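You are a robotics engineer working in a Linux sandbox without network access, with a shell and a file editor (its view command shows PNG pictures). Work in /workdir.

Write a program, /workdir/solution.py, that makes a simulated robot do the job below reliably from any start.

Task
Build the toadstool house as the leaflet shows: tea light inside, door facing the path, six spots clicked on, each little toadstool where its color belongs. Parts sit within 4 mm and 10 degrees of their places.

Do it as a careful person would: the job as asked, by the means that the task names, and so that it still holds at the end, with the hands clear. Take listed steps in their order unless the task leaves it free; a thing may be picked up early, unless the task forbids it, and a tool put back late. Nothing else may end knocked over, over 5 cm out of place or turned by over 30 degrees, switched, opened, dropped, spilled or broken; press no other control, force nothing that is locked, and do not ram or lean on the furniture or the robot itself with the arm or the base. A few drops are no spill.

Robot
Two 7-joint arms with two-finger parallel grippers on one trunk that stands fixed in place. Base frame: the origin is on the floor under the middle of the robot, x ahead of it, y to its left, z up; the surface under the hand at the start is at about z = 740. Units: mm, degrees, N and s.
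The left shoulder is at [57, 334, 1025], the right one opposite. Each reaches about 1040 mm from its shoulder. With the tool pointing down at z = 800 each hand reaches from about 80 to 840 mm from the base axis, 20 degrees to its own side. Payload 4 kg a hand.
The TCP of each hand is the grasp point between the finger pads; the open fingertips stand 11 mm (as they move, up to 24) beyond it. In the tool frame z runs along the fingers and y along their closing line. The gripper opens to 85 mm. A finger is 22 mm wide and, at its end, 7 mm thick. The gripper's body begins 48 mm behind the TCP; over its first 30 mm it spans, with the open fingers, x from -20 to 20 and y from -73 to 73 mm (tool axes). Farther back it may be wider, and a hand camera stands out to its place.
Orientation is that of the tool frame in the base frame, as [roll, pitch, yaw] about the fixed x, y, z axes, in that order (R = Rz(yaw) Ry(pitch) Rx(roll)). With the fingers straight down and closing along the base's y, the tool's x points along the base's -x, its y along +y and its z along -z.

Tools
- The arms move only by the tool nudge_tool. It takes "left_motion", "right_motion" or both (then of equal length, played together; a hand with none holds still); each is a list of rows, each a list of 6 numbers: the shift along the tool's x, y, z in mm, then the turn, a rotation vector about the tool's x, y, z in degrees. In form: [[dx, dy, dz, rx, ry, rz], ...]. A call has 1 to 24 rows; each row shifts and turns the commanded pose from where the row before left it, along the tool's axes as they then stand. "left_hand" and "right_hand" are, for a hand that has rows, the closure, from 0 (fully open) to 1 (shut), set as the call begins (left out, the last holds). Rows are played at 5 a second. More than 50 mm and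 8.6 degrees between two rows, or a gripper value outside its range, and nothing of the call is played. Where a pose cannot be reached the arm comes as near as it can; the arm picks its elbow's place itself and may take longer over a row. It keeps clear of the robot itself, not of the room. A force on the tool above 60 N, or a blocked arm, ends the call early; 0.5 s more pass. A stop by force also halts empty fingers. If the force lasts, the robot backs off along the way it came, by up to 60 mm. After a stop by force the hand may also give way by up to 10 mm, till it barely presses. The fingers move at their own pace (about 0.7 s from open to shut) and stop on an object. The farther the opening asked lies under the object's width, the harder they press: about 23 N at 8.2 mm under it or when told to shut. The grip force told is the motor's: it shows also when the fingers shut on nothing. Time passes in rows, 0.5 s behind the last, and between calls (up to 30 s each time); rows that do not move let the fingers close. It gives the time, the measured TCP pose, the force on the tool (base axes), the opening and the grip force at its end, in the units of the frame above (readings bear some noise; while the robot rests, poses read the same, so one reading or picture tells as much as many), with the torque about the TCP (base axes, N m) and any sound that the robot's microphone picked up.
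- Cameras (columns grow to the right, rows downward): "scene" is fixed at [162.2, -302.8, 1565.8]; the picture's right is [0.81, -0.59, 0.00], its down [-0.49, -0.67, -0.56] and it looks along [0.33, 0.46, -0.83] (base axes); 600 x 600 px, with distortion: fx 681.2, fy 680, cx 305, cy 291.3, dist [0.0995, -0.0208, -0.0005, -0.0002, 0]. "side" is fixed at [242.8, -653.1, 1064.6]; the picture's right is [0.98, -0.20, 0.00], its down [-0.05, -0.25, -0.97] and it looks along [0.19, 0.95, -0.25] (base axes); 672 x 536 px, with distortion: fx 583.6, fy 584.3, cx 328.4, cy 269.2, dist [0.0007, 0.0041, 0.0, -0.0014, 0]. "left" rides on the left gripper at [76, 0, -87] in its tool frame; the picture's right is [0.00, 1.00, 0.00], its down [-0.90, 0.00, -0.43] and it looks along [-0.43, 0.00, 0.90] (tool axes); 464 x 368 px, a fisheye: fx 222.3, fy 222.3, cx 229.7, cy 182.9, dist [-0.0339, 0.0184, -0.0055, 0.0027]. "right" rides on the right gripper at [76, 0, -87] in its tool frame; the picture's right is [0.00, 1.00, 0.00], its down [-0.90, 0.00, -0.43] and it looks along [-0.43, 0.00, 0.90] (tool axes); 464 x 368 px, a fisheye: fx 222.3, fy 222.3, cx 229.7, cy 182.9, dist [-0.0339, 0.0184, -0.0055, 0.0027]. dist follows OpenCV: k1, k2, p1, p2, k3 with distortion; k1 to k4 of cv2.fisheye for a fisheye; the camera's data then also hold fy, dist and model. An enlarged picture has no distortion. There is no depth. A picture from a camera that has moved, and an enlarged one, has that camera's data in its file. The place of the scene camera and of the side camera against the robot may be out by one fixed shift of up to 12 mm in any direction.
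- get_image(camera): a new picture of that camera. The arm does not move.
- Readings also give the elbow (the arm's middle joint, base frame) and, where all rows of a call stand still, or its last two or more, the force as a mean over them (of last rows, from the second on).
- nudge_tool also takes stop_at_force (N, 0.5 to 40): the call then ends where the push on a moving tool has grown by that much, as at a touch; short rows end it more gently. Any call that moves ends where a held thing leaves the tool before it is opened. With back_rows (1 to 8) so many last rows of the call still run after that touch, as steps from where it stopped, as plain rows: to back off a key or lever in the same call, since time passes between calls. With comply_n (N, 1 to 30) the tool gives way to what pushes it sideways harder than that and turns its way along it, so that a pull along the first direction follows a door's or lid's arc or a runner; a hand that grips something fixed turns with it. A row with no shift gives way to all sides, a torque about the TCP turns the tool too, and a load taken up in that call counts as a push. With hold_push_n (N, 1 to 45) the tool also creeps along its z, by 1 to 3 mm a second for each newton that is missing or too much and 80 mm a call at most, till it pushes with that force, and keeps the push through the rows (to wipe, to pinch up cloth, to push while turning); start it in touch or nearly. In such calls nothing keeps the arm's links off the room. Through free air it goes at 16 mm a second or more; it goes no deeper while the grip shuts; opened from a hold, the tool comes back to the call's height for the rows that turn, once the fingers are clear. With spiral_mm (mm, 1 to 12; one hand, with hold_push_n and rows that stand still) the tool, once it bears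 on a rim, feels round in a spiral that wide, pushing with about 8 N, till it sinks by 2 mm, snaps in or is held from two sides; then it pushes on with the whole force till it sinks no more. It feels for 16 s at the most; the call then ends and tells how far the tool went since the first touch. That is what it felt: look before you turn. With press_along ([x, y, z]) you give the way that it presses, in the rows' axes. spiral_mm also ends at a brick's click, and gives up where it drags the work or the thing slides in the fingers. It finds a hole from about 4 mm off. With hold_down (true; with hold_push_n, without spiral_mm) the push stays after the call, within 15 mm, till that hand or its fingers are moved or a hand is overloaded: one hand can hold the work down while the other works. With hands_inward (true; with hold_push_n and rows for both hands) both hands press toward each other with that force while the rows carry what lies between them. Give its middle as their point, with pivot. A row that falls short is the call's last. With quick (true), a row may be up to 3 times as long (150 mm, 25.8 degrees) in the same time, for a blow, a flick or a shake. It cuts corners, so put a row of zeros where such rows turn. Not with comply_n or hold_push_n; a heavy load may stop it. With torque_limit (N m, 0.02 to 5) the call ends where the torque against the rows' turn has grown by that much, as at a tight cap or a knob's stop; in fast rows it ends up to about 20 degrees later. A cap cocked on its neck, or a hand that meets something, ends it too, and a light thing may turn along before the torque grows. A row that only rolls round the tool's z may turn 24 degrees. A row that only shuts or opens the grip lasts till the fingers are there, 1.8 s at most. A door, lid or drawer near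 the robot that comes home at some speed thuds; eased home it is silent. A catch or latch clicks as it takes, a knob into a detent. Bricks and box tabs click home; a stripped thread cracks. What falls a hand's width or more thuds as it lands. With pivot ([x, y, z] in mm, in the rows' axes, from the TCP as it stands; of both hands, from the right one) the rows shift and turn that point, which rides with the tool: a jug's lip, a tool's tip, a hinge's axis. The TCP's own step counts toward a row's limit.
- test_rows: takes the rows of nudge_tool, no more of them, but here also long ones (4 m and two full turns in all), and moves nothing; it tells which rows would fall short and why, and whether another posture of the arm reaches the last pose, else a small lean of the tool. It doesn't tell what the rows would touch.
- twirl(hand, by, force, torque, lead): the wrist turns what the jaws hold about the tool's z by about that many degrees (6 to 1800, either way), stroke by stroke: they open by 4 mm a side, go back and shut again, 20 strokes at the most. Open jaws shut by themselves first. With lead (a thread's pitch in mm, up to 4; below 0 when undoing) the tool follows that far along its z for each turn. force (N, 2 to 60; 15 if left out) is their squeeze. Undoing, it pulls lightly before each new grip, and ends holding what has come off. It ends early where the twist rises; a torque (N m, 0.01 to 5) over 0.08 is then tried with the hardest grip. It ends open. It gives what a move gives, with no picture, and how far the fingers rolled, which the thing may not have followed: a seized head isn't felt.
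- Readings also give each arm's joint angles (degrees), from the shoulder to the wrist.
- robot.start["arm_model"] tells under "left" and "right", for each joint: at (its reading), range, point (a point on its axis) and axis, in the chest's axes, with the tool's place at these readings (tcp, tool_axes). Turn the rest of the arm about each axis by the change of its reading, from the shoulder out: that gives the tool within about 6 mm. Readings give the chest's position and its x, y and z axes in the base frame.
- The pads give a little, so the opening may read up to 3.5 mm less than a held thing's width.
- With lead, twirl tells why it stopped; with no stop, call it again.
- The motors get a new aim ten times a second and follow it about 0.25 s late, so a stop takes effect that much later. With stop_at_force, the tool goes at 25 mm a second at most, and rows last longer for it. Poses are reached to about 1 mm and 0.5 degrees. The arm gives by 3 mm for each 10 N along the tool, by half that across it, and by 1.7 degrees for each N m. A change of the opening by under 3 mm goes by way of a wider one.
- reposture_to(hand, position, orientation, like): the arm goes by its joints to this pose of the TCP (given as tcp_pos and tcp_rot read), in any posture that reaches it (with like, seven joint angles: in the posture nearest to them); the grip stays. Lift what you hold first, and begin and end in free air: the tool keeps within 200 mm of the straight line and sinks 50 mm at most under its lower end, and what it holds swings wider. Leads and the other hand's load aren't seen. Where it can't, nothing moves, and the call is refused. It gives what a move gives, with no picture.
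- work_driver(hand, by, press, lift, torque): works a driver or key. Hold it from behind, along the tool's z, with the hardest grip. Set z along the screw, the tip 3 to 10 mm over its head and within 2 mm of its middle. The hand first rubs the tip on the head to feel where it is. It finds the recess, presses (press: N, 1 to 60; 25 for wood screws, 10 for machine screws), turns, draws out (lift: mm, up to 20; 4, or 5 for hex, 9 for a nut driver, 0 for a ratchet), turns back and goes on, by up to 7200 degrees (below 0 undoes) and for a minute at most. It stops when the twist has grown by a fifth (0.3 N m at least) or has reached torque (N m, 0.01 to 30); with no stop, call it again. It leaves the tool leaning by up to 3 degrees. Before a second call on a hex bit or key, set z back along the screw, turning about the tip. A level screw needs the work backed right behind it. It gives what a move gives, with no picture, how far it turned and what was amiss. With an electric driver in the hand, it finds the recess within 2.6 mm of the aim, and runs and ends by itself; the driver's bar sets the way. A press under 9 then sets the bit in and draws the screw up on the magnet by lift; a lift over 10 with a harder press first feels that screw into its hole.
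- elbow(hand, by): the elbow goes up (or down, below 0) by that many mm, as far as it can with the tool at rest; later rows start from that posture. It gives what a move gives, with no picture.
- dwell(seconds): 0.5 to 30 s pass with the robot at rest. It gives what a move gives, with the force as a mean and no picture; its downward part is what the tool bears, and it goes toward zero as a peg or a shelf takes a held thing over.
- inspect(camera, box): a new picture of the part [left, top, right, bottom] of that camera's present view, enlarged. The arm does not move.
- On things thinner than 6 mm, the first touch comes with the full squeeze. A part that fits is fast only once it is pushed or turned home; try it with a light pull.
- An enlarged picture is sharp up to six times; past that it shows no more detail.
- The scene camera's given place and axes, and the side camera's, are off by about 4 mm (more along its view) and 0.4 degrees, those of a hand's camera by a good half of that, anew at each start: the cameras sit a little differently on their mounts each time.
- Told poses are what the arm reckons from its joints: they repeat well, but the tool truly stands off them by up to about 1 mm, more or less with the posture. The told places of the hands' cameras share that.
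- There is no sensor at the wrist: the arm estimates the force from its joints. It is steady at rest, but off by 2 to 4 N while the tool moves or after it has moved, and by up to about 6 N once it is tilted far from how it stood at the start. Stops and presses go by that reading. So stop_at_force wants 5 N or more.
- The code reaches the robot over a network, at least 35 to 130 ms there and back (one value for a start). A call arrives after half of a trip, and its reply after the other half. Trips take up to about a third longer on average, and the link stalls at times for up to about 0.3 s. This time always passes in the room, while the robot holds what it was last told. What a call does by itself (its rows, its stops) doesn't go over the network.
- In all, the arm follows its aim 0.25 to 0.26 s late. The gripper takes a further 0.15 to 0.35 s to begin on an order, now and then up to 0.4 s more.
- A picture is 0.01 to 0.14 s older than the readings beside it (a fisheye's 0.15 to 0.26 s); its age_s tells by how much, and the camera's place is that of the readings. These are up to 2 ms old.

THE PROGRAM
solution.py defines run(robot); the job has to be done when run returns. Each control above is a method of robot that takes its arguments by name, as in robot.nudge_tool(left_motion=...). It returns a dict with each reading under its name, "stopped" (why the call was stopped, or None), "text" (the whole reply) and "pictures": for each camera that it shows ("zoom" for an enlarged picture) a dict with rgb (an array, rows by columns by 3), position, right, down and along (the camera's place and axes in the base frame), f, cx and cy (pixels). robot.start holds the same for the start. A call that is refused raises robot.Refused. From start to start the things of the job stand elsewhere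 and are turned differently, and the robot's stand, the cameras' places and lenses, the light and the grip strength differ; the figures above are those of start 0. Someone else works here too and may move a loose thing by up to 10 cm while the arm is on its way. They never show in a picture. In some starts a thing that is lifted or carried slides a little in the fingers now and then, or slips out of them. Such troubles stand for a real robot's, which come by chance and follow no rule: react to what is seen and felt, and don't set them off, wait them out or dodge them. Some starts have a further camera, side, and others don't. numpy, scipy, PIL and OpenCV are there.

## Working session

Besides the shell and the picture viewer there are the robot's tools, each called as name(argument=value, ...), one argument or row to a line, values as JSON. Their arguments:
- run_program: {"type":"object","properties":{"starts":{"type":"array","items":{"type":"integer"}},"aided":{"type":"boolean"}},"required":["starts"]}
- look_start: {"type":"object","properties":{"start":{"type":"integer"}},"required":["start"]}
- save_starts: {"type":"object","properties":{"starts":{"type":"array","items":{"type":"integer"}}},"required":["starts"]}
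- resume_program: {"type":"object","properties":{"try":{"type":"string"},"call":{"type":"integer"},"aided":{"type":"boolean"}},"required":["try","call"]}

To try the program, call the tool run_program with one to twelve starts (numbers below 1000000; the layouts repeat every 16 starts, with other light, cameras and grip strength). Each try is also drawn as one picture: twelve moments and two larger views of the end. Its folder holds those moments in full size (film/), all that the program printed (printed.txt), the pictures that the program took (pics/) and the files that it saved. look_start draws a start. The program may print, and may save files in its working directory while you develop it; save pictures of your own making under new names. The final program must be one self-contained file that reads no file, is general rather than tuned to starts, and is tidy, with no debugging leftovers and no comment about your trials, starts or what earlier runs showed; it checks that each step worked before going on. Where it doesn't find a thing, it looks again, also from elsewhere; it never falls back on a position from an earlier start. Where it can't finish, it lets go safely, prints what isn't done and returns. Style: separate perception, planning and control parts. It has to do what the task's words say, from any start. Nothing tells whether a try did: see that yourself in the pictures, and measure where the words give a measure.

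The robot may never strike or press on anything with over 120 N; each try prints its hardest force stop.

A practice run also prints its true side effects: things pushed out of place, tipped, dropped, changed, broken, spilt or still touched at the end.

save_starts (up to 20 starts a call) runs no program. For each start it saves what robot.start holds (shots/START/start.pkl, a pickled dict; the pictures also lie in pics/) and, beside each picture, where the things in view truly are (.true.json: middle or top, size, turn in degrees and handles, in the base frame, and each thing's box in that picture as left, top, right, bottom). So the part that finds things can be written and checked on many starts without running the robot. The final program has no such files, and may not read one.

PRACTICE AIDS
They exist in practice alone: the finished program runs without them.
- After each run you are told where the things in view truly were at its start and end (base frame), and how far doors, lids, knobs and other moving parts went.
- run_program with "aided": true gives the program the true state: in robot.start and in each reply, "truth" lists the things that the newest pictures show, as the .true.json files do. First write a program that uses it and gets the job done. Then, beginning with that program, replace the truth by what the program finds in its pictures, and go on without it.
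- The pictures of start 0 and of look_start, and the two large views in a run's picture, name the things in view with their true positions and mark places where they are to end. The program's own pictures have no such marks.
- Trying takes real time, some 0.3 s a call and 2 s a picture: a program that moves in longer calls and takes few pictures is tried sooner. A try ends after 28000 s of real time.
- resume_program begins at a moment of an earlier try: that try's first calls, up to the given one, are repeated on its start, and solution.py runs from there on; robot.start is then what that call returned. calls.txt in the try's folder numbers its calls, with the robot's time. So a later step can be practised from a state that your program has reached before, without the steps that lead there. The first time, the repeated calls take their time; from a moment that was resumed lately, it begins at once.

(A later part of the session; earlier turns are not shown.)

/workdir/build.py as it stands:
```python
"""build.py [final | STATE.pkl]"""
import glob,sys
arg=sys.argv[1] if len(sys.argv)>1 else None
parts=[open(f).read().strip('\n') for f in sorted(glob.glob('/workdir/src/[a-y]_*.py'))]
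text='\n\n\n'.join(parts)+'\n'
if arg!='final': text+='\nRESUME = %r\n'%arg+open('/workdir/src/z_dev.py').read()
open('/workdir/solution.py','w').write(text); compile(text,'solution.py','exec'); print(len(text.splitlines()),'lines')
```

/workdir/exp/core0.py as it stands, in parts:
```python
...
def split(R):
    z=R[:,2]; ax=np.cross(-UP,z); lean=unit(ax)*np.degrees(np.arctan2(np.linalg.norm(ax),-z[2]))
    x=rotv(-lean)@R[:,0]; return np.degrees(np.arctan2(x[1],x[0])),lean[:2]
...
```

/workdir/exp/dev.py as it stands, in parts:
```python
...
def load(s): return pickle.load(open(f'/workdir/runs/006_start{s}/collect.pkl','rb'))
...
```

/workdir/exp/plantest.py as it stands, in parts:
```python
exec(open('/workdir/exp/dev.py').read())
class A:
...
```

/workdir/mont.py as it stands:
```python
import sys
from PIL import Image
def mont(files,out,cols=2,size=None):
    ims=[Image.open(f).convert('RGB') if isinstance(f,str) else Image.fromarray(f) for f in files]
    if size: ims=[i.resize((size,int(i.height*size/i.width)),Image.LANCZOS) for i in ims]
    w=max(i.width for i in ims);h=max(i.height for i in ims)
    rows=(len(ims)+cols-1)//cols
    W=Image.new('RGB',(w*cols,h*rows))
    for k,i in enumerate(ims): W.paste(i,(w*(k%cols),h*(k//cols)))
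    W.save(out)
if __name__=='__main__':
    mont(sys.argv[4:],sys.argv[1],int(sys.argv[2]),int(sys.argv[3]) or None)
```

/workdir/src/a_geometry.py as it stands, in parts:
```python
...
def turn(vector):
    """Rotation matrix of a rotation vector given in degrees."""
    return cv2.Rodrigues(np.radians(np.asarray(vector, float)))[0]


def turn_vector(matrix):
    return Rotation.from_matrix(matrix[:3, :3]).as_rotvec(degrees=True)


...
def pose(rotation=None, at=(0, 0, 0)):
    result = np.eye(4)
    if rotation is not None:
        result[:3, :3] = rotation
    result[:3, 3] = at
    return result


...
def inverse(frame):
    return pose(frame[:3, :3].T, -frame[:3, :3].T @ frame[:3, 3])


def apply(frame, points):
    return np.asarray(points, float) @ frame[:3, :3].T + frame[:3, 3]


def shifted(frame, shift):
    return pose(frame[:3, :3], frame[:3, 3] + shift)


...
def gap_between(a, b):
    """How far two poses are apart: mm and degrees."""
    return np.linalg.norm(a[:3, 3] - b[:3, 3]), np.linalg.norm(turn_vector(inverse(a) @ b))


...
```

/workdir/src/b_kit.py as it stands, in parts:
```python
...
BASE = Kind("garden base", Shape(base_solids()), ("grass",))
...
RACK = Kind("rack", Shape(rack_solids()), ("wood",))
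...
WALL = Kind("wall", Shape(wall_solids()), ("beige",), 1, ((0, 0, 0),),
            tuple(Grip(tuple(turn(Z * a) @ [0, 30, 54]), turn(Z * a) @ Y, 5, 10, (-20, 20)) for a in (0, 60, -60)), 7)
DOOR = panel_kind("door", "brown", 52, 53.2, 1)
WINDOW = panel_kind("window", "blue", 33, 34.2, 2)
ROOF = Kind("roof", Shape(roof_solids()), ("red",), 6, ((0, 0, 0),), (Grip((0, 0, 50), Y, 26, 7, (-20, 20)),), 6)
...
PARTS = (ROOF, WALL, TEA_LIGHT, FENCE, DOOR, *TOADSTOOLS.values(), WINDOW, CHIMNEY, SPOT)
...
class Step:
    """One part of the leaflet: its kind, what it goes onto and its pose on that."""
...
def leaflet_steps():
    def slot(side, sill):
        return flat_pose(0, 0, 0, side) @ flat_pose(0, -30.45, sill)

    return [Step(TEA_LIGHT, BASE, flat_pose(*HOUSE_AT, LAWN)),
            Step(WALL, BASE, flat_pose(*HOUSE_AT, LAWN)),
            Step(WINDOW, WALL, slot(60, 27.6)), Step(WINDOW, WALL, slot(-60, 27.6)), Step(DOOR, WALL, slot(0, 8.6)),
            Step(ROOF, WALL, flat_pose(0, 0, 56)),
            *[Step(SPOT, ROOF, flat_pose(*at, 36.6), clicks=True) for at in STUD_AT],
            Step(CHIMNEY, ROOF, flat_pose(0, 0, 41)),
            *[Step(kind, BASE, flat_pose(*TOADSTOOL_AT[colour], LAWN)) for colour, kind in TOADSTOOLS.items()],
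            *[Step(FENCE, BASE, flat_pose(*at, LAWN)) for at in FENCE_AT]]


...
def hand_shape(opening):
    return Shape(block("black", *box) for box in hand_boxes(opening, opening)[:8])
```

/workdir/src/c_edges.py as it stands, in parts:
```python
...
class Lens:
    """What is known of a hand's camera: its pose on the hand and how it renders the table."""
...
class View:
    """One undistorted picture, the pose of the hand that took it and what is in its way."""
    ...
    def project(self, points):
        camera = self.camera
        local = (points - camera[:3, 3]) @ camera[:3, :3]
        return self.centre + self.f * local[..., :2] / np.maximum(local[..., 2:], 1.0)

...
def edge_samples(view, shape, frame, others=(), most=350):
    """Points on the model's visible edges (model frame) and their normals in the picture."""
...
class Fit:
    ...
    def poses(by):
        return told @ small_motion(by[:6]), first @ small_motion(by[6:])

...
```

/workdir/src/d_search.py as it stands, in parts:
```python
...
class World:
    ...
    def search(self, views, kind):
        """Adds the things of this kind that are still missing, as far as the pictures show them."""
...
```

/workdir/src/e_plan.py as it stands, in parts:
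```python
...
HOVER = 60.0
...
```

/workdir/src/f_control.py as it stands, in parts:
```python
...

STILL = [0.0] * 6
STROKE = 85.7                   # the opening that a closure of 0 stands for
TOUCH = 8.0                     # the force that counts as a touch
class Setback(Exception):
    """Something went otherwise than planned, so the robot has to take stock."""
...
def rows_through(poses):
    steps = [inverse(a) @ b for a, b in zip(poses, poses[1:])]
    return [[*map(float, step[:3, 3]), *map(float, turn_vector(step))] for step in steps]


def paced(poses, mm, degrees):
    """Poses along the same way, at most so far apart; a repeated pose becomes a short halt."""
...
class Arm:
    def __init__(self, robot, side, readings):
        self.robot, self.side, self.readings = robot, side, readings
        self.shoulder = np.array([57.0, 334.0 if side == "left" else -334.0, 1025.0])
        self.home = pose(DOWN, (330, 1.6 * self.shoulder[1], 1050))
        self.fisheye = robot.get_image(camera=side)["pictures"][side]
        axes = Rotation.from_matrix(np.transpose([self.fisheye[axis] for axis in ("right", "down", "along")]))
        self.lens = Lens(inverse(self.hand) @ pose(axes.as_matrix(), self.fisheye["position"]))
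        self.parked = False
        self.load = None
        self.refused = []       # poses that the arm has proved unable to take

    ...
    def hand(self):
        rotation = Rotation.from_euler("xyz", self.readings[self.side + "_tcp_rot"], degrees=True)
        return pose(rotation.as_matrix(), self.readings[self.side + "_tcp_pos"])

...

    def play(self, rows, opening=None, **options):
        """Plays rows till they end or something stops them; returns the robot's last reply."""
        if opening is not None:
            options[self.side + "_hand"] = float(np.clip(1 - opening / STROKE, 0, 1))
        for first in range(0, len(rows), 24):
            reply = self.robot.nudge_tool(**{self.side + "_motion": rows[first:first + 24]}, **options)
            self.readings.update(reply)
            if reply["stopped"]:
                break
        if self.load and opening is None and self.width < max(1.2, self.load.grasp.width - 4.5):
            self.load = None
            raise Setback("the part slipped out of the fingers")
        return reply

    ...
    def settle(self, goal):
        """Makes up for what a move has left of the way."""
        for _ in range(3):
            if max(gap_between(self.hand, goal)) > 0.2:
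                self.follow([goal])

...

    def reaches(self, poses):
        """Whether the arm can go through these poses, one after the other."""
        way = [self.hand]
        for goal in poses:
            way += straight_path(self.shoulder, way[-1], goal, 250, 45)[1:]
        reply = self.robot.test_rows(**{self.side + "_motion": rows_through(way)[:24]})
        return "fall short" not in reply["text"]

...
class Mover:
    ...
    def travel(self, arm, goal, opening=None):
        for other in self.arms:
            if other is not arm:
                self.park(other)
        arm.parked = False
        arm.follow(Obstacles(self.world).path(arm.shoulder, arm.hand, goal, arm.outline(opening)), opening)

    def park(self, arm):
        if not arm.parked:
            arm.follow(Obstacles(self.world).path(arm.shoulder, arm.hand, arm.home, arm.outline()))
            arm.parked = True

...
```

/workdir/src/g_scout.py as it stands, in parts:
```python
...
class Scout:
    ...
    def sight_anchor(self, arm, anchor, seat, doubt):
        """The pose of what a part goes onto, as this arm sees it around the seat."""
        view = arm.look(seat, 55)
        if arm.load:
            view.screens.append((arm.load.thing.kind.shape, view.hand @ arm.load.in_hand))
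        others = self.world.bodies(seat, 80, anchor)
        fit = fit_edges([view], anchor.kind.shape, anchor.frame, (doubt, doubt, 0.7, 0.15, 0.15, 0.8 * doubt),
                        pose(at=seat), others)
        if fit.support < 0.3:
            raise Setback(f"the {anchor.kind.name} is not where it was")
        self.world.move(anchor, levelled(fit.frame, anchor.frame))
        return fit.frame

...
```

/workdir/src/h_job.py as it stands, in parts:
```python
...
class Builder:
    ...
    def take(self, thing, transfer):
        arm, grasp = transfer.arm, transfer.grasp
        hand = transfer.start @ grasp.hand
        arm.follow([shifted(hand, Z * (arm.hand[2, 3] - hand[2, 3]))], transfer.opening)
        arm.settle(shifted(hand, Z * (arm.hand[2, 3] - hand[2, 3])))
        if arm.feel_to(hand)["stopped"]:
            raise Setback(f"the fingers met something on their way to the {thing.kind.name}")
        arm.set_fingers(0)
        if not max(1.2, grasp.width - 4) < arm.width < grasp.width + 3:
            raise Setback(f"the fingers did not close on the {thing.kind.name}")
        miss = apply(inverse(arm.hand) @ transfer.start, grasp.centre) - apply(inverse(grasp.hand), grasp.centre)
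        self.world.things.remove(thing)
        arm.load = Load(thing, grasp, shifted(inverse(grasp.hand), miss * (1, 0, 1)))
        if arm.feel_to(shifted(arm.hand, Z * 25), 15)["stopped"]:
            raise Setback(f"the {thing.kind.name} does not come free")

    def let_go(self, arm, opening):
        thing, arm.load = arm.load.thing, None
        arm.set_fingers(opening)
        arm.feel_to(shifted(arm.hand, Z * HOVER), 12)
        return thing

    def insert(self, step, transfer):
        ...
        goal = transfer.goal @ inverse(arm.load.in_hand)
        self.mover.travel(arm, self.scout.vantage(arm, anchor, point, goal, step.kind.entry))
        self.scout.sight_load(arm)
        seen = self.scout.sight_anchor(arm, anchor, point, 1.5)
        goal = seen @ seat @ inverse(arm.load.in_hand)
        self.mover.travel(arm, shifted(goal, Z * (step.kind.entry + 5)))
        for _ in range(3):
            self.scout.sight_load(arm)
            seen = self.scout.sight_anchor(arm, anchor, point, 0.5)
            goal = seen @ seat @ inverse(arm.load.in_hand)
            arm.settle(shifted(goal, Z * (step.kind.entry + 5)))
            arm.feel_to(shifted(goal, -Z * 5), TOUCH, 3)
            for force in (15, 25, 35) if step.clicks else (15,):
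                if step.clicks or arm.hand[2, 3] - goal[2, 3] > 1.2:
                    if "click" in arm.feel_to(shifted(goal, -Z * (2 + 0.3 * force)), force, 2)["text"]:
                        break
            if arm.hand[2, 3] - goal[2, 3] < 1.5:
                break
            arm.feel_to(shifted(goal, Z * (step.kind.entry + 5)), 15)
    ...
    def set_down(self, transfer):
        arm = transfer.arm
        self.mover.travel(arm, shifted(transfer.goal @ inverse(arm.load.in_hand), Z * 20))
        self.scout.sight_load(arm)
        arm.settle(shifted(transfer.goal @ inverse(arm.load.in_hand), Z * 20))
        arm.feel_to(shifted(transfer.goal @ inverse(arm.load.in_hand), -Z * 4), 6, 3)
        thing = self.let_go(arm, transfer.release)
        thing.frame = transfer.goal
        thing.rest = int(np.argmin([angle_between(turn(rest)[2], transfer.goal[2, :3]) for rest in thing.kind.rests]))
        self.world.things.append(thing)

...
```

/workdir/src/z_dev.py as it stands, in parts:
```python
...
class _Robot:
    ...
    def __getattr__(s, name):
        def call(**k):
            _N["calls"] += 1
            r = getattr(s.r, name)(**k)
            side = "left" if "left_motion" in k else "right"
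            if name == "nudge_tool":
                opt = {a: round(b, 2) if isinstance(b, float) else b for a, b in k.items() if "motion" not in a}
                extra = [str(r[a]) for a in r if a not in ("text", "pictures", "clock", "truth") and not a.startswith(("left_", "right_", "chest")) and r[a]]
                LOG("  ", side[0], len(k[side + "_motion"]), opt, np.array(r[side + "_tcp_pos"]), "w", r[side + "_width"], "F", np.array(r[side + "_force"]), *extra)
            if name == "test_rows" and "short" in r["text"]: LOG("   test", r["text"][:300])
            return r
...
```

```bash
cd /workdir && awk '/STEP 1/,0' runs/008_start0/log.txt | grep -E "fit|take|STEP|SETB|left \[|stop_at" | cut -c1-230 | head -120
```

```text
 289 c98 STEP 1 wall
 294 c101    fit10 locate wall True q 0.90 rest 0 [354.31 360.42 771.12] [-0.18 -0.4   0.04] 0.1
 294 c101 take wall left cost 8 (w5 g0 tilt 0/0 open 16/6) to [510.03 149.73 752.5 ]
 301 c106    l 14 {'stop_at_force': 8.0} [383.5 352.  807.8] w 20.3 F [-1.1 -0.4  0.2] [150.0, -360.0]
 301 c106       left [ 0.28 -0.4  -0.73] 0.10
 305 c108    l 6 {'stop_at_force': 15} [383.7 352.2 832.9] w 4.8 F [-1.8  0.5 -1.2] [150.0, -360.0]
 305 c108       left [0.2 0.1 0.1] 0.14
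 312 c110    fit11 load wall sup 0.89 n 311 [-0.08 -0.03  0.08] [-0.04 -0.04 -0.12]
 312 c110    fit12 load wall sup 0.89 n 311 [-0.09 -0.03  0.1 ] [-0.05 -0.04 -0.13]
 313 c111    fit13 anchor garden base sup 0.93 n 447 [ 0.04  0.28 -0.34] [-0.01  0.03 -0.05]
 316 c113    fit14 load wall sup 0.88 n 314 [-0.01 -0.    0.02] [ 0.01 -0.01 -0.04]
 316 c113    fit15 load wall sup 0.88 n 312 [-0.02  0.01  0.03] [ 0.01 -0.01 -0.04]
 317 c114    fit16 anchor garden base sup 0.76 n 97 [ 0.17  0.06 -0.23] [-0.    0.   -0.01]
 323 c118    l 7 {'stop_at_force': 8.0} [524.9 176.4 819.7] w 4.8 F [ 0.9 -1.4  1.9] stopped in row 7 (left hand): the force on the tool changed by as much as was asked; the commanded pose now lies on the row's line, as far along 
 323 c118       left [-0.49  0.48  4.65] 0.17
 326 c120    l 13 {'stop_at_force': 12} [525.3 175.9 880. ] w 10.8 F [-2.   0.7  1. ] [220.0, -240.0]
 326 c120       left [ 0.4 -0.5  0.3] 0.00
 328 c121    fit17 anchor garden base sup 0.42 n 367 [-0.23 -0.3  -0.13] [-0.01  0.01  0.  ]
 329 c122    fit18 seated wall sup 0.87 n 409 [-0.5   0.67 -0.49] [ 0.02  0.12 -0.09]
 329 c122 STEP 2 window
 335 c125    fit19 locate window True q 0.95 rest 0 [651.21 -40.96 756.64] [-0.53  0.19  0.12] 0.8
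 335 c125 take window left cost 22 (w12 g0 tilt 10/10 open 16/5) to [494.84 123.36 780.1 ]
 340 c130    l 14 {'stop_at_force': 8.0} [648.7 -38.4 774.1] w 27.9 F [-2.   0.8  1.3] [170.0, -230.0]
 340 c130       left [-1.04 -0.1  -1.07] 0.15
 345 c132    l 6 {'stop_at_force': 15} [649.4 -38.3 799.5] w 12.0 F [-1.4 -0.5 -1.5] [170.0, -220.0]
 345 c132       left [0.6 0.1 0.2] 0.00
 350 c134    fit20 load window sup 0.84 n 226 [ 0.59  0.01 -0.38] [ 0.28 -0.66  0.05]
 350 c134    fit21 load window sup 0.83 n 226 [ 0.7   0.07 -0.55] [ 0.34 -0.7  -0.12]
 351 c135    fit22 anchor wall sup 0.87 n 427 [-0.73  0.71 -0.46] [-0.02 -0.   -0.09]
 354 c137    fit23 load window sup 0.88 n 227 [ 0.15 -0.01 -0.18] [-0.05 -0.02  0.04]
 354 c137    fit24 load window sup 0.87 n 226 [ 0.23 -0.01 -0.29] [-0.04 -0.05  0.07]
 355 c138    fit25 anchor wall sup 0.81 n 276 [ 0.12  0.02 -0.38] [0.02 0.02 0.04]
 361 c142    l 16 {'stop_at_force': 8.0} [490.9 125.9 814.4] w 12.0 F [0.1 1.4 1.5] stopped in row 15 (left hand): the force on the tool changed by as much as was asked; the commanded pose now lies on the row's line, as far along 
 361 c142       left [ 0.28 -0.33  6.24] 0.18
 364 c143    l 5 {'stop_at_force': 15} [491.2 126.  814.2] w 12.0 F [-0.6  0.7  1.1] stopped in row 5 (left hand): the force on the tool changed by as much as was asked; the commanded pose now lies on the row's line, as far along 
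 364 c143       left [ 0.58 -0.23  7.54] 0.12
 368 c145    l 13 {'stop_at_force': 12} [491.2 127.  873.6] w 17.3 F [0.3 1.5 0.2] [230.0, -240.0]
 368 c145       left [ 0.   1.  -0.6] 0.00
 369 c146    fit26 anchor wall sup 0.80 n 351 [ 0.09 -0.12 -0.34] [ 0.02  0.   -0.13]
 370 c147    fit27 seated window sup 0.95 n 150 [0.36 0.03 0.87] [0.47 0.01 0.47]
 370 c147 STEP 3 window
 375 c150    fit28 locate window True q 0.94 rest 0 [303.35  41.46 756.51] [ 0.05 -0.22  0.05] 0.0
 375 c150 take window left cost 17 (w12 g0 tilt 0/0 open 16/5) to [494.33 176.73 780.1 ]
 380 c155    l 13 {'stop_at_force': 8.0} [302.9  41.9 775. ] w 27.9 F [-1.1  0.1  2.8] [250.0, -230.0]
 380 c155       left [-0.4  0.5 -0.3] 0.33
 384 c157    l 6 {'stop_at_force': 15} [302.8  42.  799.8] w 12.0 F [ 1.   0.8 -0.2] [260.0, -230.0]
 384 c157       left [-0.1  0.1 -0.2] 0.00
 390 c159    fit29 load window sup 0.74 n 255 [0.27 0.05 0.12] [-0.18  0.14 -0.06]
 390 c159    fit30 load window sup 0.78 n 265 [-0.53  0.02  1.46] [-0.25  0.65  0.18]
 391 c160    fit31 anchor wall sup 0.84 n 350 [ 0.1   0.18 -0.44] [-0.02  0.02 -0.  ]
 394 c162    fit32 load window sup 0.77 n 276 [ 0.03 -0.01 -0.01] [ 0.06  0.06 -0.06]
 394 c162    fit33 load window sup 0.78 n 274 [-0.83 -0.04  1.42] [0.03 0.54 0.21]
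 395 c163    fit34 anchor wall sup 0.83 n 305 [ 0.06  0.02 -0.56] [-0.    0.01  0.07]
 402 c167    l 16 {'stop_at_force': 8.0} [493.8 176.8 816.6] w 12.0 F [-0.9  0.   0.9] stopped in row 15 (left hand): the force on the tool changed by as much as was asked; the commanded pose now lies on the row's line, as far alo
 402 c167       left [0.15 0.38 6.96] 0.67
 405 c168    l 6 {'stop_at_force': 15} [494.2 176.8 816.5] w 12.0 F [-2.   0.9  0.9] stopped in row 6 (left hand): the force on the tool changed by as much as was asked; the commanded pose now lies on the row's line, as far along 
 405 c168       left [0.55 0.38 8.36] 0.43
 407 c169    l 9 {'stop_at_force': 15} [493.7 176.7 853.5] w 12.0 F [-1.9  0.9 -0.6] [280.0, -180.0]
 407 c169       left [ 0.05  0.28 -0.34] 0.28
 409 c170    fit35 load window sup 0.80 n 258 [0.03 0.   0.35] [ 0.02 -0.83  0.01]
 409 c170    fit36 load window sup 0.81 n 255 [-0.97 -0.01  1.61] [-0.03  0.51  0.26]
 410 c171    fit37 anchor wall sup 0.83 n 312 [-0.09  0.13 -0.51] [0.01 0.01 0.1 ]
 417 c175    l 16 {'stop_at_force': 8.0} [493.9 176.7 816.4] w 12.0 F [-1.4  1.2  0.4] stopped in row 16 (left hand): the force on the tool changed by as much as was asked; the commanded pose now lies on the row's line, as far alo
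 417 c175       left [0.6  0.29 6.37] 0.15
 419 c176    l 5 {'stop_at_force': 15} [494.3 176.7 816.3] w 12.0 F [-2.1  1.8  0.2] stopped in row 5 (left hand): the force on the tool changed by as much as was asked; the commanded pose now lies on the row's line, as far along 
 419 c176       left [1.   0.29 7.77] 0.15
 423 c178    l 13 {'stop_at_force': 12} [494.8 176.6 876. ] w 17.3 F [-0.1  0.1  0.2] [280.0, -180.0]
 423 c178       left [ 0.5  0.  -0.3] 0.00
 425 c179    fit38 anchor wall sup 0.80 n 382 [ 0.16 -0.07 -0.44] [-0.04  0.04  0.04]
 426 c180    fit39 seated window sup 0.93 n 171 [0.59 0.23 0.92] [-0.53  0.54 -0.12]
 426 c180 STEP 4 door
 432 c183    fit40 locate door True q 0.85 rest 0 [441.11 -52.19 775.99] [-0.4   0.06  0.03] 1.1
 432 c183 take door left cost 18 (w12 g0 tilt 0/0 open 16/5) to [479.33 150.51 761.1 ]
 437 c188    l 14 {'stop_at_force': 8.0} [440.8 -52.7 804.6] w 27.9 F [ 0.5 -0.8  1.1] [180.0, -260.0]
 437 c188       left [-0.31 -0.51  0.31] 0.32
 440 c190    l 6 {'stop_at_force': 15} [440.3 -52.6 829.4] w 12.0 F [0.8 0.5 1.3] [180.0, -260.0]
 440 c190       left [-1.  -0.4 -0.5] 0.00
 445 c192    fit41 load door sup 0.86 n 255 [-0.41 -0.11  0.15] [0.19 0.41 0.05]
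 445 c192    fit42 load door sup 0.87 n 247 [-0.97 -0.14  0.94] [0.19 0.68 0.17]
 446 c193    fit43 anchor wall sup 0.87 n 347 [-0.04 -0.25 -0.47] [-0.01  0.01 -0.07]
 448 c195    fit44 load door sup 0.83 n 254 [-0.15 -0.02  0.17] [-0.06 -0.    0.08]
 448 c195    fit45 load door sup 0.84 n 247 [-0.51 -0.04  0.69] [-0.03  0.17  0.19]
 449 c196    fit46 anchor wall sup 0.87 n 313 [ 0.01  0.19 -0.62] [0.04 0.02 0.02]
 454 c200    l 23 {'stop_at_force': 8.0} [480.  149.5 866.4] w 12.0 F [-0.8 -0.3  2.6] stopped in row 5 (left hand): the force on the tool changed by as much as was asked; the commanded pose now lies on the row's line, as far alon
 454 c200       left [ 0.8  -0.22 55.7 ] 0.08
 458 c201    l 24 {'stop_at_force': 15} [479.2 150.2 819.1] w 12.0 F [-0.2 -0.5  0.3] [170.0, -300.0]
 460 c202    l 6 {'stop_at_force': 15} [480.1 150.  815.6] w 12.0 F [-1.3  0.8  1.8] stopped in row 6 (left hand): the force on the tool changed by as much as was asked; the commanded pose now lies on the row's line, as far along 
 460 c202       left [0.9  0.28 6.4 ] 0.08
 464 c204    l 13 {'stop_at_force': 12} [479.9 149.4 875.4] w 17.3 F [-0.4  2.8 -0.6] [170.0, -300.0]
 465 c204       left [-0.2 -0.6 -0.2] 0.00
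 466 c205    fit47 anchor wall sup 0.84 n 358 [ 0.18 -0.53 -0.48] [0.04 0.02 0.16]
 467 c206    fit48 seated door sup 0.97 n 284 [ 0.24 -0.12  0.58] [ 0.32 -0.04 -0.03]
 467 c206 STEP 5 roof
 472 c209    fit49 locate roof True q 0.87 rest 0 [605.51 385.41 767.96] [-0.03 -0.45  0.11] 0.0
 472 c209 take roof left cost 2 (w26 g0 tilt 0/0 open 16/6) to [509.88 150.15 808.5 ]
 477 c214    l 13 {'stop_at_force': 8.0} [605.  385.1 806.7] w 42.0 F [-0.4  2.2  1.9] [160.0, -270.0]
 477 c214       left [-0.52 -0.31 -0.29] 0.09
 481 c216    l 6 {'stop_at_force': 15} [605.7 385.2 831.3] w 25.6 F [-1.4  0.7 -2.2] [160.0, -270.0]
 481 c216       left [ 0.7  0.1 -0.3] 0.00
 486 c218    fit50 load roof sup 0.89 n 304 [ 0.29 -0.02 -0.25] [ 0.03 -0.16 -0.01]
 486 c218    fit51 load roof sup 0.87 n 303 [ 0.42 -0.01 -0.46] [ 0.01 -0.32 -0.09]
 487 c219    fit52 anchor wall sup 0.79 n 332 [-0.04  0.22 -0.22] [ 0.03 -0.02  0.05]
 490 c221    fit53 load roof sup 0.89 n 303 [ 0.12 -0.   -0.19] [ 0.07 -0.07 -0.  ]
 490 c221    fit54 load roof sup 0.89 n 303 [ 0.18  0.   -0.3 ] [ 0.03 -0.13 -0.02]
 491 c222    fit55 anchor wall sup 0.00 n 0 [-0.  0. -0.] [0. 0. 0.]
 492 c222 SETBACK the wall is not where it was
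```

```bash
cd /workdir && python3 - <<'EOF'
import re,numpy as np
np.set_printoptions(precision=2,suppress=True,linewidth=200)
L=open('runs/008_start0/log.txt').read().split('\n'); seqs=[];cur=[]
last=None
for l in L:
    m=re.search(r'c\d+\s+([lr]) (\d+) \{',l)
    if m: last=(m.group(1),int(m.group(2)),'stopped' in l)
    m=re.search(r'(err|left) \[([^\]]*)\] ([\d.]+)',l)
    if m and last[0]=='l':
        if last[2]: seqs.append(cur); cur=[]
        else: cur.append([*map(float,m.group(2).split()),float(m.group(3)),last[1]])
seqs.append(cur)
for s in seqs:
    if len(s)>6:
        s=np.array(s); e=s[:,:3]; print(len(s),'sd',e.std(0),'lag1',(e[1:]*e[:-1]).mean(0)/e.var(0),'cumsum sd',np.cumsum(e,0).std(0), 'max',np.abs(np.cumsum(e,0)-np.cumsum(e,0).mean(0)).max(0))
s=np.array(seqs[0]); print(np.c_[np.cumsum(s[:,:3],0)-np.cumsum(s[:,:3],0).mean(0),s[:,4]])
EOF
grep -m1 "stopped in row" runs/008_start0/log.txt | cut -c1-600; python3 - <<'EOF'
import re
print([l for l in open('/workdir/runs/008_start0/log.txt') if 'stopped in row' in l][0])
EOF
```

```text
30 sd [0.44 0.52 0.55] lag1 [-0.37 -0.45 -0.07] cumsum sd [0.49 0.66 0.79] max [1.26 1.4  1.53]
13 sd [0.43 0.3  0.45] lag1 [-0.16 -0.54 -0.38] cumsum sd [0.4  0.27 0.38] max [0.83 0.42 0.71]
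13 sd [0.44 0.35 0.44] lag1 [-0.08 -0.31 -0.26] cumsum sd [0.35 0.25 0.36] max [0.93 0.53 0.73]
13 sd [0.35 0.56 0.38] lag1 [-0.49 -0.35 -0.12] cumsum sd [0.3  0.36 0.39] max [0.53 0.86 0.58]
13 sd [0.53 0.47 0.35] lag1 [-0.63 -0.44 -0.42] cumsum sd [0.38 0.45 0.25] max [0.68 0.72 0.47]
10 sd [0.5  0.64 0.34] lag1 [-0.85 -0.87 -0.55] cumsum sd [0.32 0.38 0.42] max [0.64 0.61 0.85]
[[-0.3  -0.1  -1.53  4.  ]
 [-0.09  0.2  -1.35  8.  ]
 [ 0.12  1.4  -0.88 10.  ]
 [ 0.27  0.49 -0.36  9.  ]
 [ 0.03  1.07  0.12  9.  ]
 [-0.16  0.57  0.71  9.  ]
 [ 0.15  1.07  0.29 10.  ]
 [-0.74  0.07 -0.33  9.  ]
 [-0.13  0.07  0.04 10.  ]
 [-0.18  0.67  0.42  9.  ]
 [-0.97  0.22 -0.98  2.  ]
 [-0.89  0.17 -0.35 14.  ]
 [-0.22  0.42 -0.21 14.  ]
 [-0.27  0.78 -1.23  9.  ]
 [-0.12  0.4  -0.78 16.  ]
 [-0.46  0.21 -1.06 14.  ]
 [-0.21  0.09 -0.83  8.  ]
 [-0.71 -0.01  0.07 20.  ]
 [-0.06 -0.46  0.78 14.  ]
 [ 0.29 -0.12  0.48  3.  ]
 [ 0.14 -0.88  0.78  1.  ]
 [ 0.49 -0.54  1.28  1.  ]
 [ 0.04  0.    0.58  1.  ]
 [ 0.09 -0.96  0.08 13.  ]
 [-0.01 -0.96 -0.11  6.  ]
 [ 0.22 -1.19  0.25  9.  ]
 [ 1.26 -0.7   1.04  5.  ]
 [ 0.78 -0.65  0.65  1.  ]
 [ 1.   -0.9   1.04  1.  ]
 [ 0.52 -0.55  1.34  1.  ]]
 282 c94    l 7 {'stop_at_force': 8.0} [510.5 149.7 784.2] w 38.0 F [-1.3 -0.9  0.4] stopped in row 7 (left hand): the force on the tool changed by as much as was asked; the commanded pose now lies on the row's line, as far along as the tool got [220.0, -230.0] the force on the tool changed by as much as was asked; the commanded pose now lies on the row's line, as far along as the tool got
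 282 c94    l 7 {'stop_at_force': 8.0} [510.5 149.7 784.2] w 38.0 F [-1.3 -0.9  0.4] stopped in row 7 (left hand): the force on the tool changed by as much as was asked; the commanded pose now lies on the row's line, as far along as the tool got [220.0, -230.0] the force on the tool changed by as much as was asked; the commanded pose now lies on the row's line, as far along as the tool got
```

```bash
cd /workdir && python3 - <<'EOF'
p='src/f_control.py'; s=open(p).read()
s=s.replace('''        self.parked = False
        self.load = None
''','''        self.aim = self.hand    # the commanded pose, which each move reaches with a small chance error
        self.parked = False
        self.load = None
''')
a=s.index("    def play(self"); b=s.index("    def reaches(self")
s=s[:a]+'''    def play(self, poses, opening=None, **options):
        """Takes the hand through poses till they end or something stops it; returns the robot's reply."""
        if opening is not None:
            options[self.side + "_hand"] = float(np.clip(1 - opening / STROKE, 0, 1))
        for first in range(0, len(poses), 24):
            way = [self.aim, *poses[first:first + 24]]
            reply = self.robot.nudge_tool(**{self.side + "_motion": rows_through(way)}, **options)
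            self.readings.update(reply)
            self.aim = way[-1]
            if reply["stopped"]:
                self.aim = min(paced(way, 0.2, 0.5), key=lambda aim: np.linalg.norm(aim[:3, 3] - self.hand[:3, 3]))
            error = inverse(self.aim) @ self.hand
            share = 0.15 if max(gap_between(self.aim, self.hand)) < 4 else 1
            self.aim = self.aim @ pose(turn(share * turn_vector(error)), share * error[:3, 3])
            if reply["stopped"]:
                break
        if self.load and opening is None and self.width < max(1.2, self.load.grasp.width - 4.5):
            self.load = None
            raise Setback("the part slipped out of the fingers")
        return reply

    def follow(self, poses, opening=None, pace=40.0):
        """Moves through free air."""
        reply = self.play(paced([self.aim, *poses, poses[-1]], pace, 8)[1:], opening)
        if reply["stopped"]:
            raise Setback(f"the {self.side} arm was stopped: {reply['stopped']}")
        if max(gap_between(self.hand, poses[-1])) > 5:
            self.refused.append(poses[-1])
            raise Setback(f"the {self.side} arm fell short")

    def feel_to(self, goal, force=TOUCH, pace=5.0):
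        """Moves slowly and stops at a touch; returns the robot's reply."""
        return self.play([*paced([self.aim, goal], pace, 4)[1:], goal], stop_at_force=force)

    def set_fingers(self, opening):
        self.play([self.aim] * 4, opening)

'''+s[b:]
s=s.replace("STILL = [0.0] * 6\n","").replace("way = [self.hand]\n","way = [self.aim]\n").replace("arm.shoulder, arm.hand, goal","arm.shoulder, arm.aim, goal").replace("arm.shoulder, arm.hand, arm.home","arm.shoulder, arm.aim, arm.home")
open(p,'w').write(s)
p='src/h_job.py'; s=open(p).read()
s=s.replace("        arm.settle(shifted(hand, Z * (arm.hand[2, 3] - hand[2, 3])))\n","")
s=s.replace("arm.settle(shifted(goal, Z * (step.kind.entry + 5)))","arm.follow([shifted(goal, Z * (step.kind.entry + 5))])")
s=s.replace("arm.settle(shifted(transfer.goal @ inverse(arm.load.in_hand), Z * 20))","arm.follow([shifted(transfer.goal @ inverse(arm.load.in_hand), Z * 20)])")
s=s.replace("arm.feel_to(shifted(arm.hand, Z * HOVER), 12)","arm.follow([shifted(arm.aim, Z * HOVER)], pace=12)").replace("arm.feel_to(shifted(arm.hand, Z * 25), 15)","arm.feel_to(shifted(arm.aim, Z * 25), 15)")
s=s.replace('''            seen = self.scout.sight_anchor(arm, anchor, point, 0.5)
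''','''            again = self.scout.sight_anchor(arm, anchor, point, 0.5)
            seen = seen if again is None else again
''')
open(p,'w').write(s)
p='src/g_scout.py'; s=open(p).read()
s=s.replace('''        if fit.support < 0.3:
            raise Setback(f"the {anchor.kind.name} is not where it was")
''','''        if fit.support < 0.3 or fit.samples < 80:
            return None
''')
open(p,'w').write(s)
p='src/b_kit.py'; s=open(p).read()
s=s.replace("slot(60, 27.6)), Step(WINDOW, WALL, slot(-60, 27.6)), Step(DOOR, WALL, slot(0, 8.6))","slot(60, 28.6)), Step(WINDOW, WALL, slot(-60, 28.6)), Step(DOOR, WALL, slot(0, 9.4))")
s=s.replace('"brown", 52, 53.2, 1','"brown", 52, 52.6, 1').replace('"blue", 33, 34.2, 2','"blue", 33, 33.4, 2')
open(p,'w').write(s)
p='src/z_dev.py'; s=open(p).read()
s=s.replace('''extra = [str(r[a]) for a in r if a not in ("text", "pictures", "clock", "truth") and not a.startswith(("left_", "right_", "chest")) and r[a]]''','''extra = [a + ": " + str(r[a]).replace("the force on the tool changed by as much as was asked; the commanded pose now lies on the row's line, as far along as the tool got", "TOUCH") for a in r if a not in ("text", "pictures", "clock", "truth") and not a.startswith(("left_", "right_", "chest")) and r[a] and not isinstance(r[a], list)]''')
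open(p,'w').write(s)
EOF
python3 build.py /workdir/runs/008_start0/state206.pkl
```

```text
1645 lines
```

resume_program(
  try="008_start0",
  call=206,
)

```text
start 0: the program ran to its end; ended at 400 s after 41 calls; force stops 0; side effects: none; picture: runs/009_start0/film.png
truly, at the start (base frame, mm): garden base middle [480.0, 150.0, 751.0], turned -90.0 degrees; battery tea light middle [461.0, 310.0, 758.0], turned -100.0 degrees; house wall middle [354.0, 361.0, 771.0], turned -166.0 degrees; door panel middle [441.0, -52.0, 776.0], turned -86.0 degrees; window panel middle [651.0, -41.0, 757.0], turned -60.0 degrees; window panel middle [303.0, 41.0, 757.0], turned 139.0 degrees; toadstool roof middle [606.0, 385.0, 768.0], turned 9.0 degrees; chimney middle [358.0, -165.0, 761.0], turned 1.0 degrees; little toadstool middle [353.0, -66.0, 763.0], turned 25.0 degrees; little toadstool middle [656.0, 100.0, 760.0], turned 149.0 degrees; little toadstool middle [621.0, 7.0, 758.0], turned 101.0 degrees; picket fence middle [513.0, -73.0, 772.0], turned -86.0 degrees; picket fence middle [519.0, -161.0, 772.0], turned -86.0 degrees; roof spot middle [293.0, -63.0, 746.0], turned 32.0 degrees; roof spot middle [316.0, 147.0, 746.0], turned -88.0 degrees; roof spot middle [287.0, -106.0, 746.0], turned -59.0 degrees
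truly, at the end (base frame, mm): garden base middle [480.0, 150.0, 751.0], turned -90.0 degrees; battery tea light middle [510.0, 150.0, 770.0], turned -69.0 degrees; house wall middle [510.0, 150.0, 783.0], turned -90.0 degrees; door panel middle [480.0, 150.0, 787.0], turned -90.0 degrees; window panel middle [495.0, 124.0, 797.0], turned -29.0 degrees; window panel middle [495.0, 177.0, 797.0], turned -150.0 degrees; toadstool roof middle [511.0, 150.0, 836.0], turned 30.0 degrees; chimney middle [358.0, -165.0, 761.0], turned 1.0 degrees; little toadstool middle [353.0, -66.0, 763.0], turned 25.0 degrees; little toadstool middle [656.0, 100.0, 760.0], turned 149.0 degrees; little toadstool middle [621.0, 7.0, 758.0], turned 101.0 degrees; picket fence middle [513.0, -73.0, 772.0], turned -86.0 degrees; picket fence middle [519.0, -161.0, 772.0], turned -86.0 degrees; roof spot middle [293.0, -63.0, 746.0], turned 32.0 degrees; roof spot middle [316.0, 147.0, 746.0], turned -88.0 degrees; roof spot middle [287.0, -106.0, 746.0], turned -59.0 degrees
py", line 1591, in g
    r = f(*a, **k)
  File "solution.py", line 1538, in build
    return self.insert(step, transfer)
           ~~~~~~~~~~~^^^^^^^^^^^^^^^^
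  File "solution.py", line 1511, in insert
    thing = self.let_go(arm, transfer.release)
  File "solution.py", line 1482, in let_go
    arm.follow([shifted(arm.aim, Z * HOVER)], pace=12)
    ~~~~~~~~~~^^^^^^^^^^^^^^^^^^^^^^^^^^^^^^^^^^^^^^^^
  File "solution.py", line 1591, in g
    r = f(*a, **k)
  File "solution.py", line 1238, in follow
    raise Setback(f"the {self.side} arm fell short")
<run_path>.Setback: the left arm fell short

time 416 calls 41
```

```bash
cd /workdir; grep -v "err \[" runs/009_start0/log.txt | cut -c1-250 | head -75; tail -3 runs/009_start0/calls.txt
```

```text
 330 c2 STEP 5 roof
 333 c4    l 12 {'left_hand': 0.51} [605.3 385.9 866.9] w 42.0 F [-1.5  0.2 -1.4]
 335 c5    fit1 locate roof True q 0.87 rest 0 [605.48 385.44 768.14] [-0.05 -0.42  0.29] 0.0
 335 c5 take roof left cost 2 (w26 g0 tilt 0/0 open 16/6) to [509.88 150.15 808.5 ]
 336 c6    l 1 {'left_hand': 0.51} [605.4 385.9 866.9] w 42.0 F [-1.6  0.7 -1.6]
 338 c7    l 13 {'stop_at_force': 8.0} [605.5 385.3 806.6] w 42.0 F [0.6 0.9 0.4]
 338 c7       left [ 0.01 -0.13 -0.57] 0.14
 340 c8    l 4 {'left_hand': 1.0} [605.4 385.4 806.6] w 25.6 F [0.5 1.3 0.6]
 342 c9    l 6 {'stop_at_force': 15} [606.1 385.5 832. ] w 25.6 F [-0.1 -1.7 -2.3]
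 342 c9       left [ 0.63  0.09 -0.01] 0.10
 347 c10    l 12 {} [439.9 190.  902.7] w 25.6 F [-0.7  1.7 -2.2]
 348 c11    fit2 load roof sup 0.90 n 299 [ 0.37 -0.02 -0.16] [-0.11 -0.12  0.02]
 348 c11    fit3 load roof sup 0.91 n 299 [ 0.43 -0.02 -0.25] [-0.15 -0.19  0.06]
 349 c12    fit4 anchor wall sup 0.78 n 340 [ 0.33  0.46 -0.2 ] [ 0.03 -0.03  0.06]
 352 c13    l 7 {} [510.1 150.5 885.3] w 25.6 F [ 0.1  2.  -0.5]
 353 c14    fit5 load roof sup 0.90 n 300 [ 0.08 -0.   -0.12] [ 0.05 -0.02  0.04]
 353 c14    fit6 load roof sup 0.92 n 299 [ 0.1  -0.01 -0.16] [ 0.03 -0.04  0.05]
 355 c15    fit7 anchor wall sup 0.00 n 0 [ 0.  0. -0.] [0. 0. 0.]
 356 c16    l 1 {} [510.  150.2 885.4] w 25.6 F [ 0.3  1.5 -0.7]
 359 c17    l 7 {'stop_at_force': 8.0} [510.2 150.7 874.6] w 25.6 F [0.1 0.6 3.3] stopped: stopped in row 7 (left hand): TOUCH stopped in row 7 (left hand): TOUCH
 359 c17       left [ 0.52 -0.12  5.12] 0.11
 361 c18    l 4 {'left_hand': 0.63} [510.2 150.7 874.6] w 31.2 F [0.4 0.3 3.2]
 363 c19    l 6 {} [510.6 150.7 934.6] w 31.2 F [-1.5  0.5 -0.7]
 364 c20    fit8 anchor wall sup 0.15 n 358 [0.49 0.88 0.01] [ 0.   -0.    0.16]
 365 c21    fit9 seated roof sup 0.91 n 362 [ 0.18  0.02 -0.02] [0.14 0.09 0.27]
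 365 c21 STEP 6 spot
 369 c23    l 12 {'left_hand': 0.59} [341.1  -6.5 825.9] w 34.4 F [1.2 0.9 1.7]
 370 c24    fit10 locate spot True q 0.98 rest 0 [340.63  -6.22 746.17] [-0.71 -0.13  0.21] 0.0
 370 c24 take spot left cost 4 (w19 g0 tilt 0/0 open 16/6) to [478.08 168.94 845.1 ]
 371 c25    l 1 {'left_hand': 0.59} [341.1  -6.4 825.9] w 34.4 F [0.9 0.9 2.1]
 374 c26    l 13 {'stop_at_force': 8.0} [341.3  -6.5 766.1] w 34.4 F [-0.4  0.   1. ]
 374 c26       left [ 0.67 -0.28  0.06] 0.33
 376 c27    l 4 {'left_hand': 1.0} [341.2  -6.5 766.1] w 18.8 F [-0.7  0.3  0.8]
 378 c28    l 6 {'stop_at_force': 15} [340.9  -6.4 791.2] w 18.8 F [-0.4  0.2 -1. ]
 378 c28       left [ 0.1  -0.1   0.14] 0.24
 383 c29    l 11 {} [478.8 168.7 898.8] w 18.8 F [-1.7  0.   1.7]
 385 c30    fit11 load spot sup 0.90 n 319 [ 0.47  0.01 -0.32] [ 0.14 -0.53  0.  ]
 385 c30    fit12 load spot sup 0.90 n 319 [ 0.56  0.01 -0.45] [ 0.17 -0.45  0.  ]
 386 c31    fit13 anchor roof sup 0.82 n 350 [ 0.3  -0.44  0.3 ] [0.02 0.04 0.29]
 388 c32    l 4 {} [478.5 168.1 882.3] w 18.8 F [0.8 0.  1.5]
 389 c33    fit14 load spot sup 0.89 n 321 [ 0.23  0.03 -0.37] [0.07 0.09 0.01]
 389 c33    fit15 load spot sup 0.89 n 321 [ 0.29  0.03 -0.46] [0.08 0.15 0.03]
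 391 c34    fit16 anchor roof sup 0.83 n 301 [ 0.   -0.01  0.15] [0.02 0.02 0.  ]
 392 c35    l 1 {} [478.4 168.2 881.1] w 18.8 F [1.2 0.6 1.8]
 395 c36    l 7 {'stop_at_force': 8.0} [477.8 168.9 871.2] w 18.8 F [-0.4  1.2  1.6] stopped: stopped in row 7 (left hand): TOUCH heard: snap stopped in row 7 (left hand): TOUCH
 395 c36       left [-0.45  0.21  5.71] 0.26
 398 c37    l 5 {'stop_at_force': 15} [478.1 168.6 870.6] w 18.8 F [-3.4  2.4 14.6]
 398 c37       left [-0.15 -0.09  6.61] 0.38
 404 c38    l 6 {'stop_at_force': 25} [478.7 168.2 867.3] w 18.8 F [-6.3  3.8 29.6]
 404 c38       left [ 0.45 -0.49  6.31] 0.50
 409 c39    l 6 {'stop_at_force': 35} [478.6 168.1 867.1] w 18.8 F [-8.   5.5 43.6]
 409 c39       left [ 0.35 -0.59  9.11] 0.85
 413 c40    l 4 {'left_hand': 0.71} [479.6 167.7 867.5] w 25.3 F [ 0.8 -0.3  0.4] heard: pop
 416 c41    l 6 {} [478.6 169.3 904.7] w 25.3 F [-2.4 -0.1 -1.6]
 416 c41 SETBACK the left arm fell short
 416 c41 Traceback (most recent call last):
  File "solution.py", line 1642, in run
    try: b.work()
         ~~~~~~^^
  File "solution.py", line 1550, in work
    self.build(self.todo[0])
    ~~~~~~~~~~^^^^^^^^^^^^^^
  File "solution.py", line 1591, in g
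    r = f(*a, **k)
  File "solution.py", line 1538, in build
    return self.insert(step, transfer)
           ~~~~~~~~~~~^^^^^^^^^^^^^^^^
  File "solution.py", line 1511, in insert
    thing = self.let_go(arm, transfer.release)
  File "solution.py", line 1482, in let_go
    arm.follow([shifted(arm.aim, Z * HOVER)], pace=12)
    ~~~~~~~~~~^^^^^^^^^^^^^^^^^^^^^^^^^^^^^^^^^^^^^^^^
  File "solution.py", line 1591, in g
    r = f(*a, **k)
  File "solution.py", line 1238, in follow
245 395.9 s nudge_tool
246 398.6 s nudge_tool
247 400.4 s nudge_tool
```

```bash
cd /workdir && ls runs/009_start0/film runs/009_start0/pics | tail -30; cat > exp/fits.py <<'EOF'
"""fits.py RUN n n n ... : overlays of logged fits -> /tmp/o.png"""
exec(open('/workdir/exp/dev.py').read())
KINDS={k.name:k for k in (BASE,RACK,*PARTS)}
def body(b): return (KINDS[b[0]].shape if isinstance(b[0],str) else hand_shape(b[0]),b[1])
def unpack(v,lens=None):
    return View(dict(rgb=cv2.imdecode(v['png'],1),f=v['f'],cx=v['centre'][0],cy=v['centre'][1]),lens or Lens(v['mount'],v['table']),v['hand'],[body(b) for b in v['screens']])
def fits(run):
    out={}
    with open(glob.glob(f'/workdir/runs/{run}*/fits.pkl')[0],'rb') as f:
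        while True:
            try: d=pickle.load(f)
            except EOFError: break
            d['views']=[unpack(v) for v in d['views']]; d['others']=[body(b) for b in d['others']]; d['shape']=KINDS[d['kind']].shape if d['kind'] else None; out[d['n']]=d
    return out
def draw(d,raw=False):
    v=d['views'][0]; sc=2; im=cv2.resize(v.rgb,None,fx=sc,fy=sc,interpolation=cv2.INTER_CUBIC)
    if not raw:
        P=edge_samples(v,d['shape'],d['fit'],d['others'],1500)[0][::2]
        for p in v.project(apply(d['fit'],P)): cv2.circle(im,tuple(np.round(((p+.5)*sc-.5)*8).astype(int)),8,(0,255,255),-1,cv2.LINE_AA,3)
    cv2.putText(im,'%d %s %.2f'%(d['n'],d['ctx'],d['support']),(10,40),0,1.2,(255,255,0),2); return im
if __name__=='__main__' and len(sys.argv)>2 and sys.argv[0].endswith('fits.py'):
    F=fits(sys.argv[1]); ims=[draw(F[int(a.rstrip('r'))],a.endswith('r')) for a in sys.argv[2:]]
    mont(ims,'/tmp/o.png',min(len(ims),3) if len(ims)!=4 else 2,520 if len(ims)>4 or len(ims)==3 else 700)
EOF
python3 exp/fits.py 009_ 4 9 10 13 14 16
```

```text
238_zoom.json
238_zoom.png
239_left.json
239_left.png
240_right.json
240_right.png
243_zoom.json
243_zoom.png
250_zoom.json
250_zoom.png
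251_zoom.json
251_zoom.png
253_zoom.json
253_zoom.png
254_zoom.json
254_zoom.png
259_zoom.json
259_zoom.png
260_zoom.json
260_zoom.png
263_zoom.json
263_zoom.png
270_zoom.json
270_zoom.png
271_zoom.json
271_zoom.png
273_zoom.json
273_zoom.png
274_zoom.json
274_zoom.png
```

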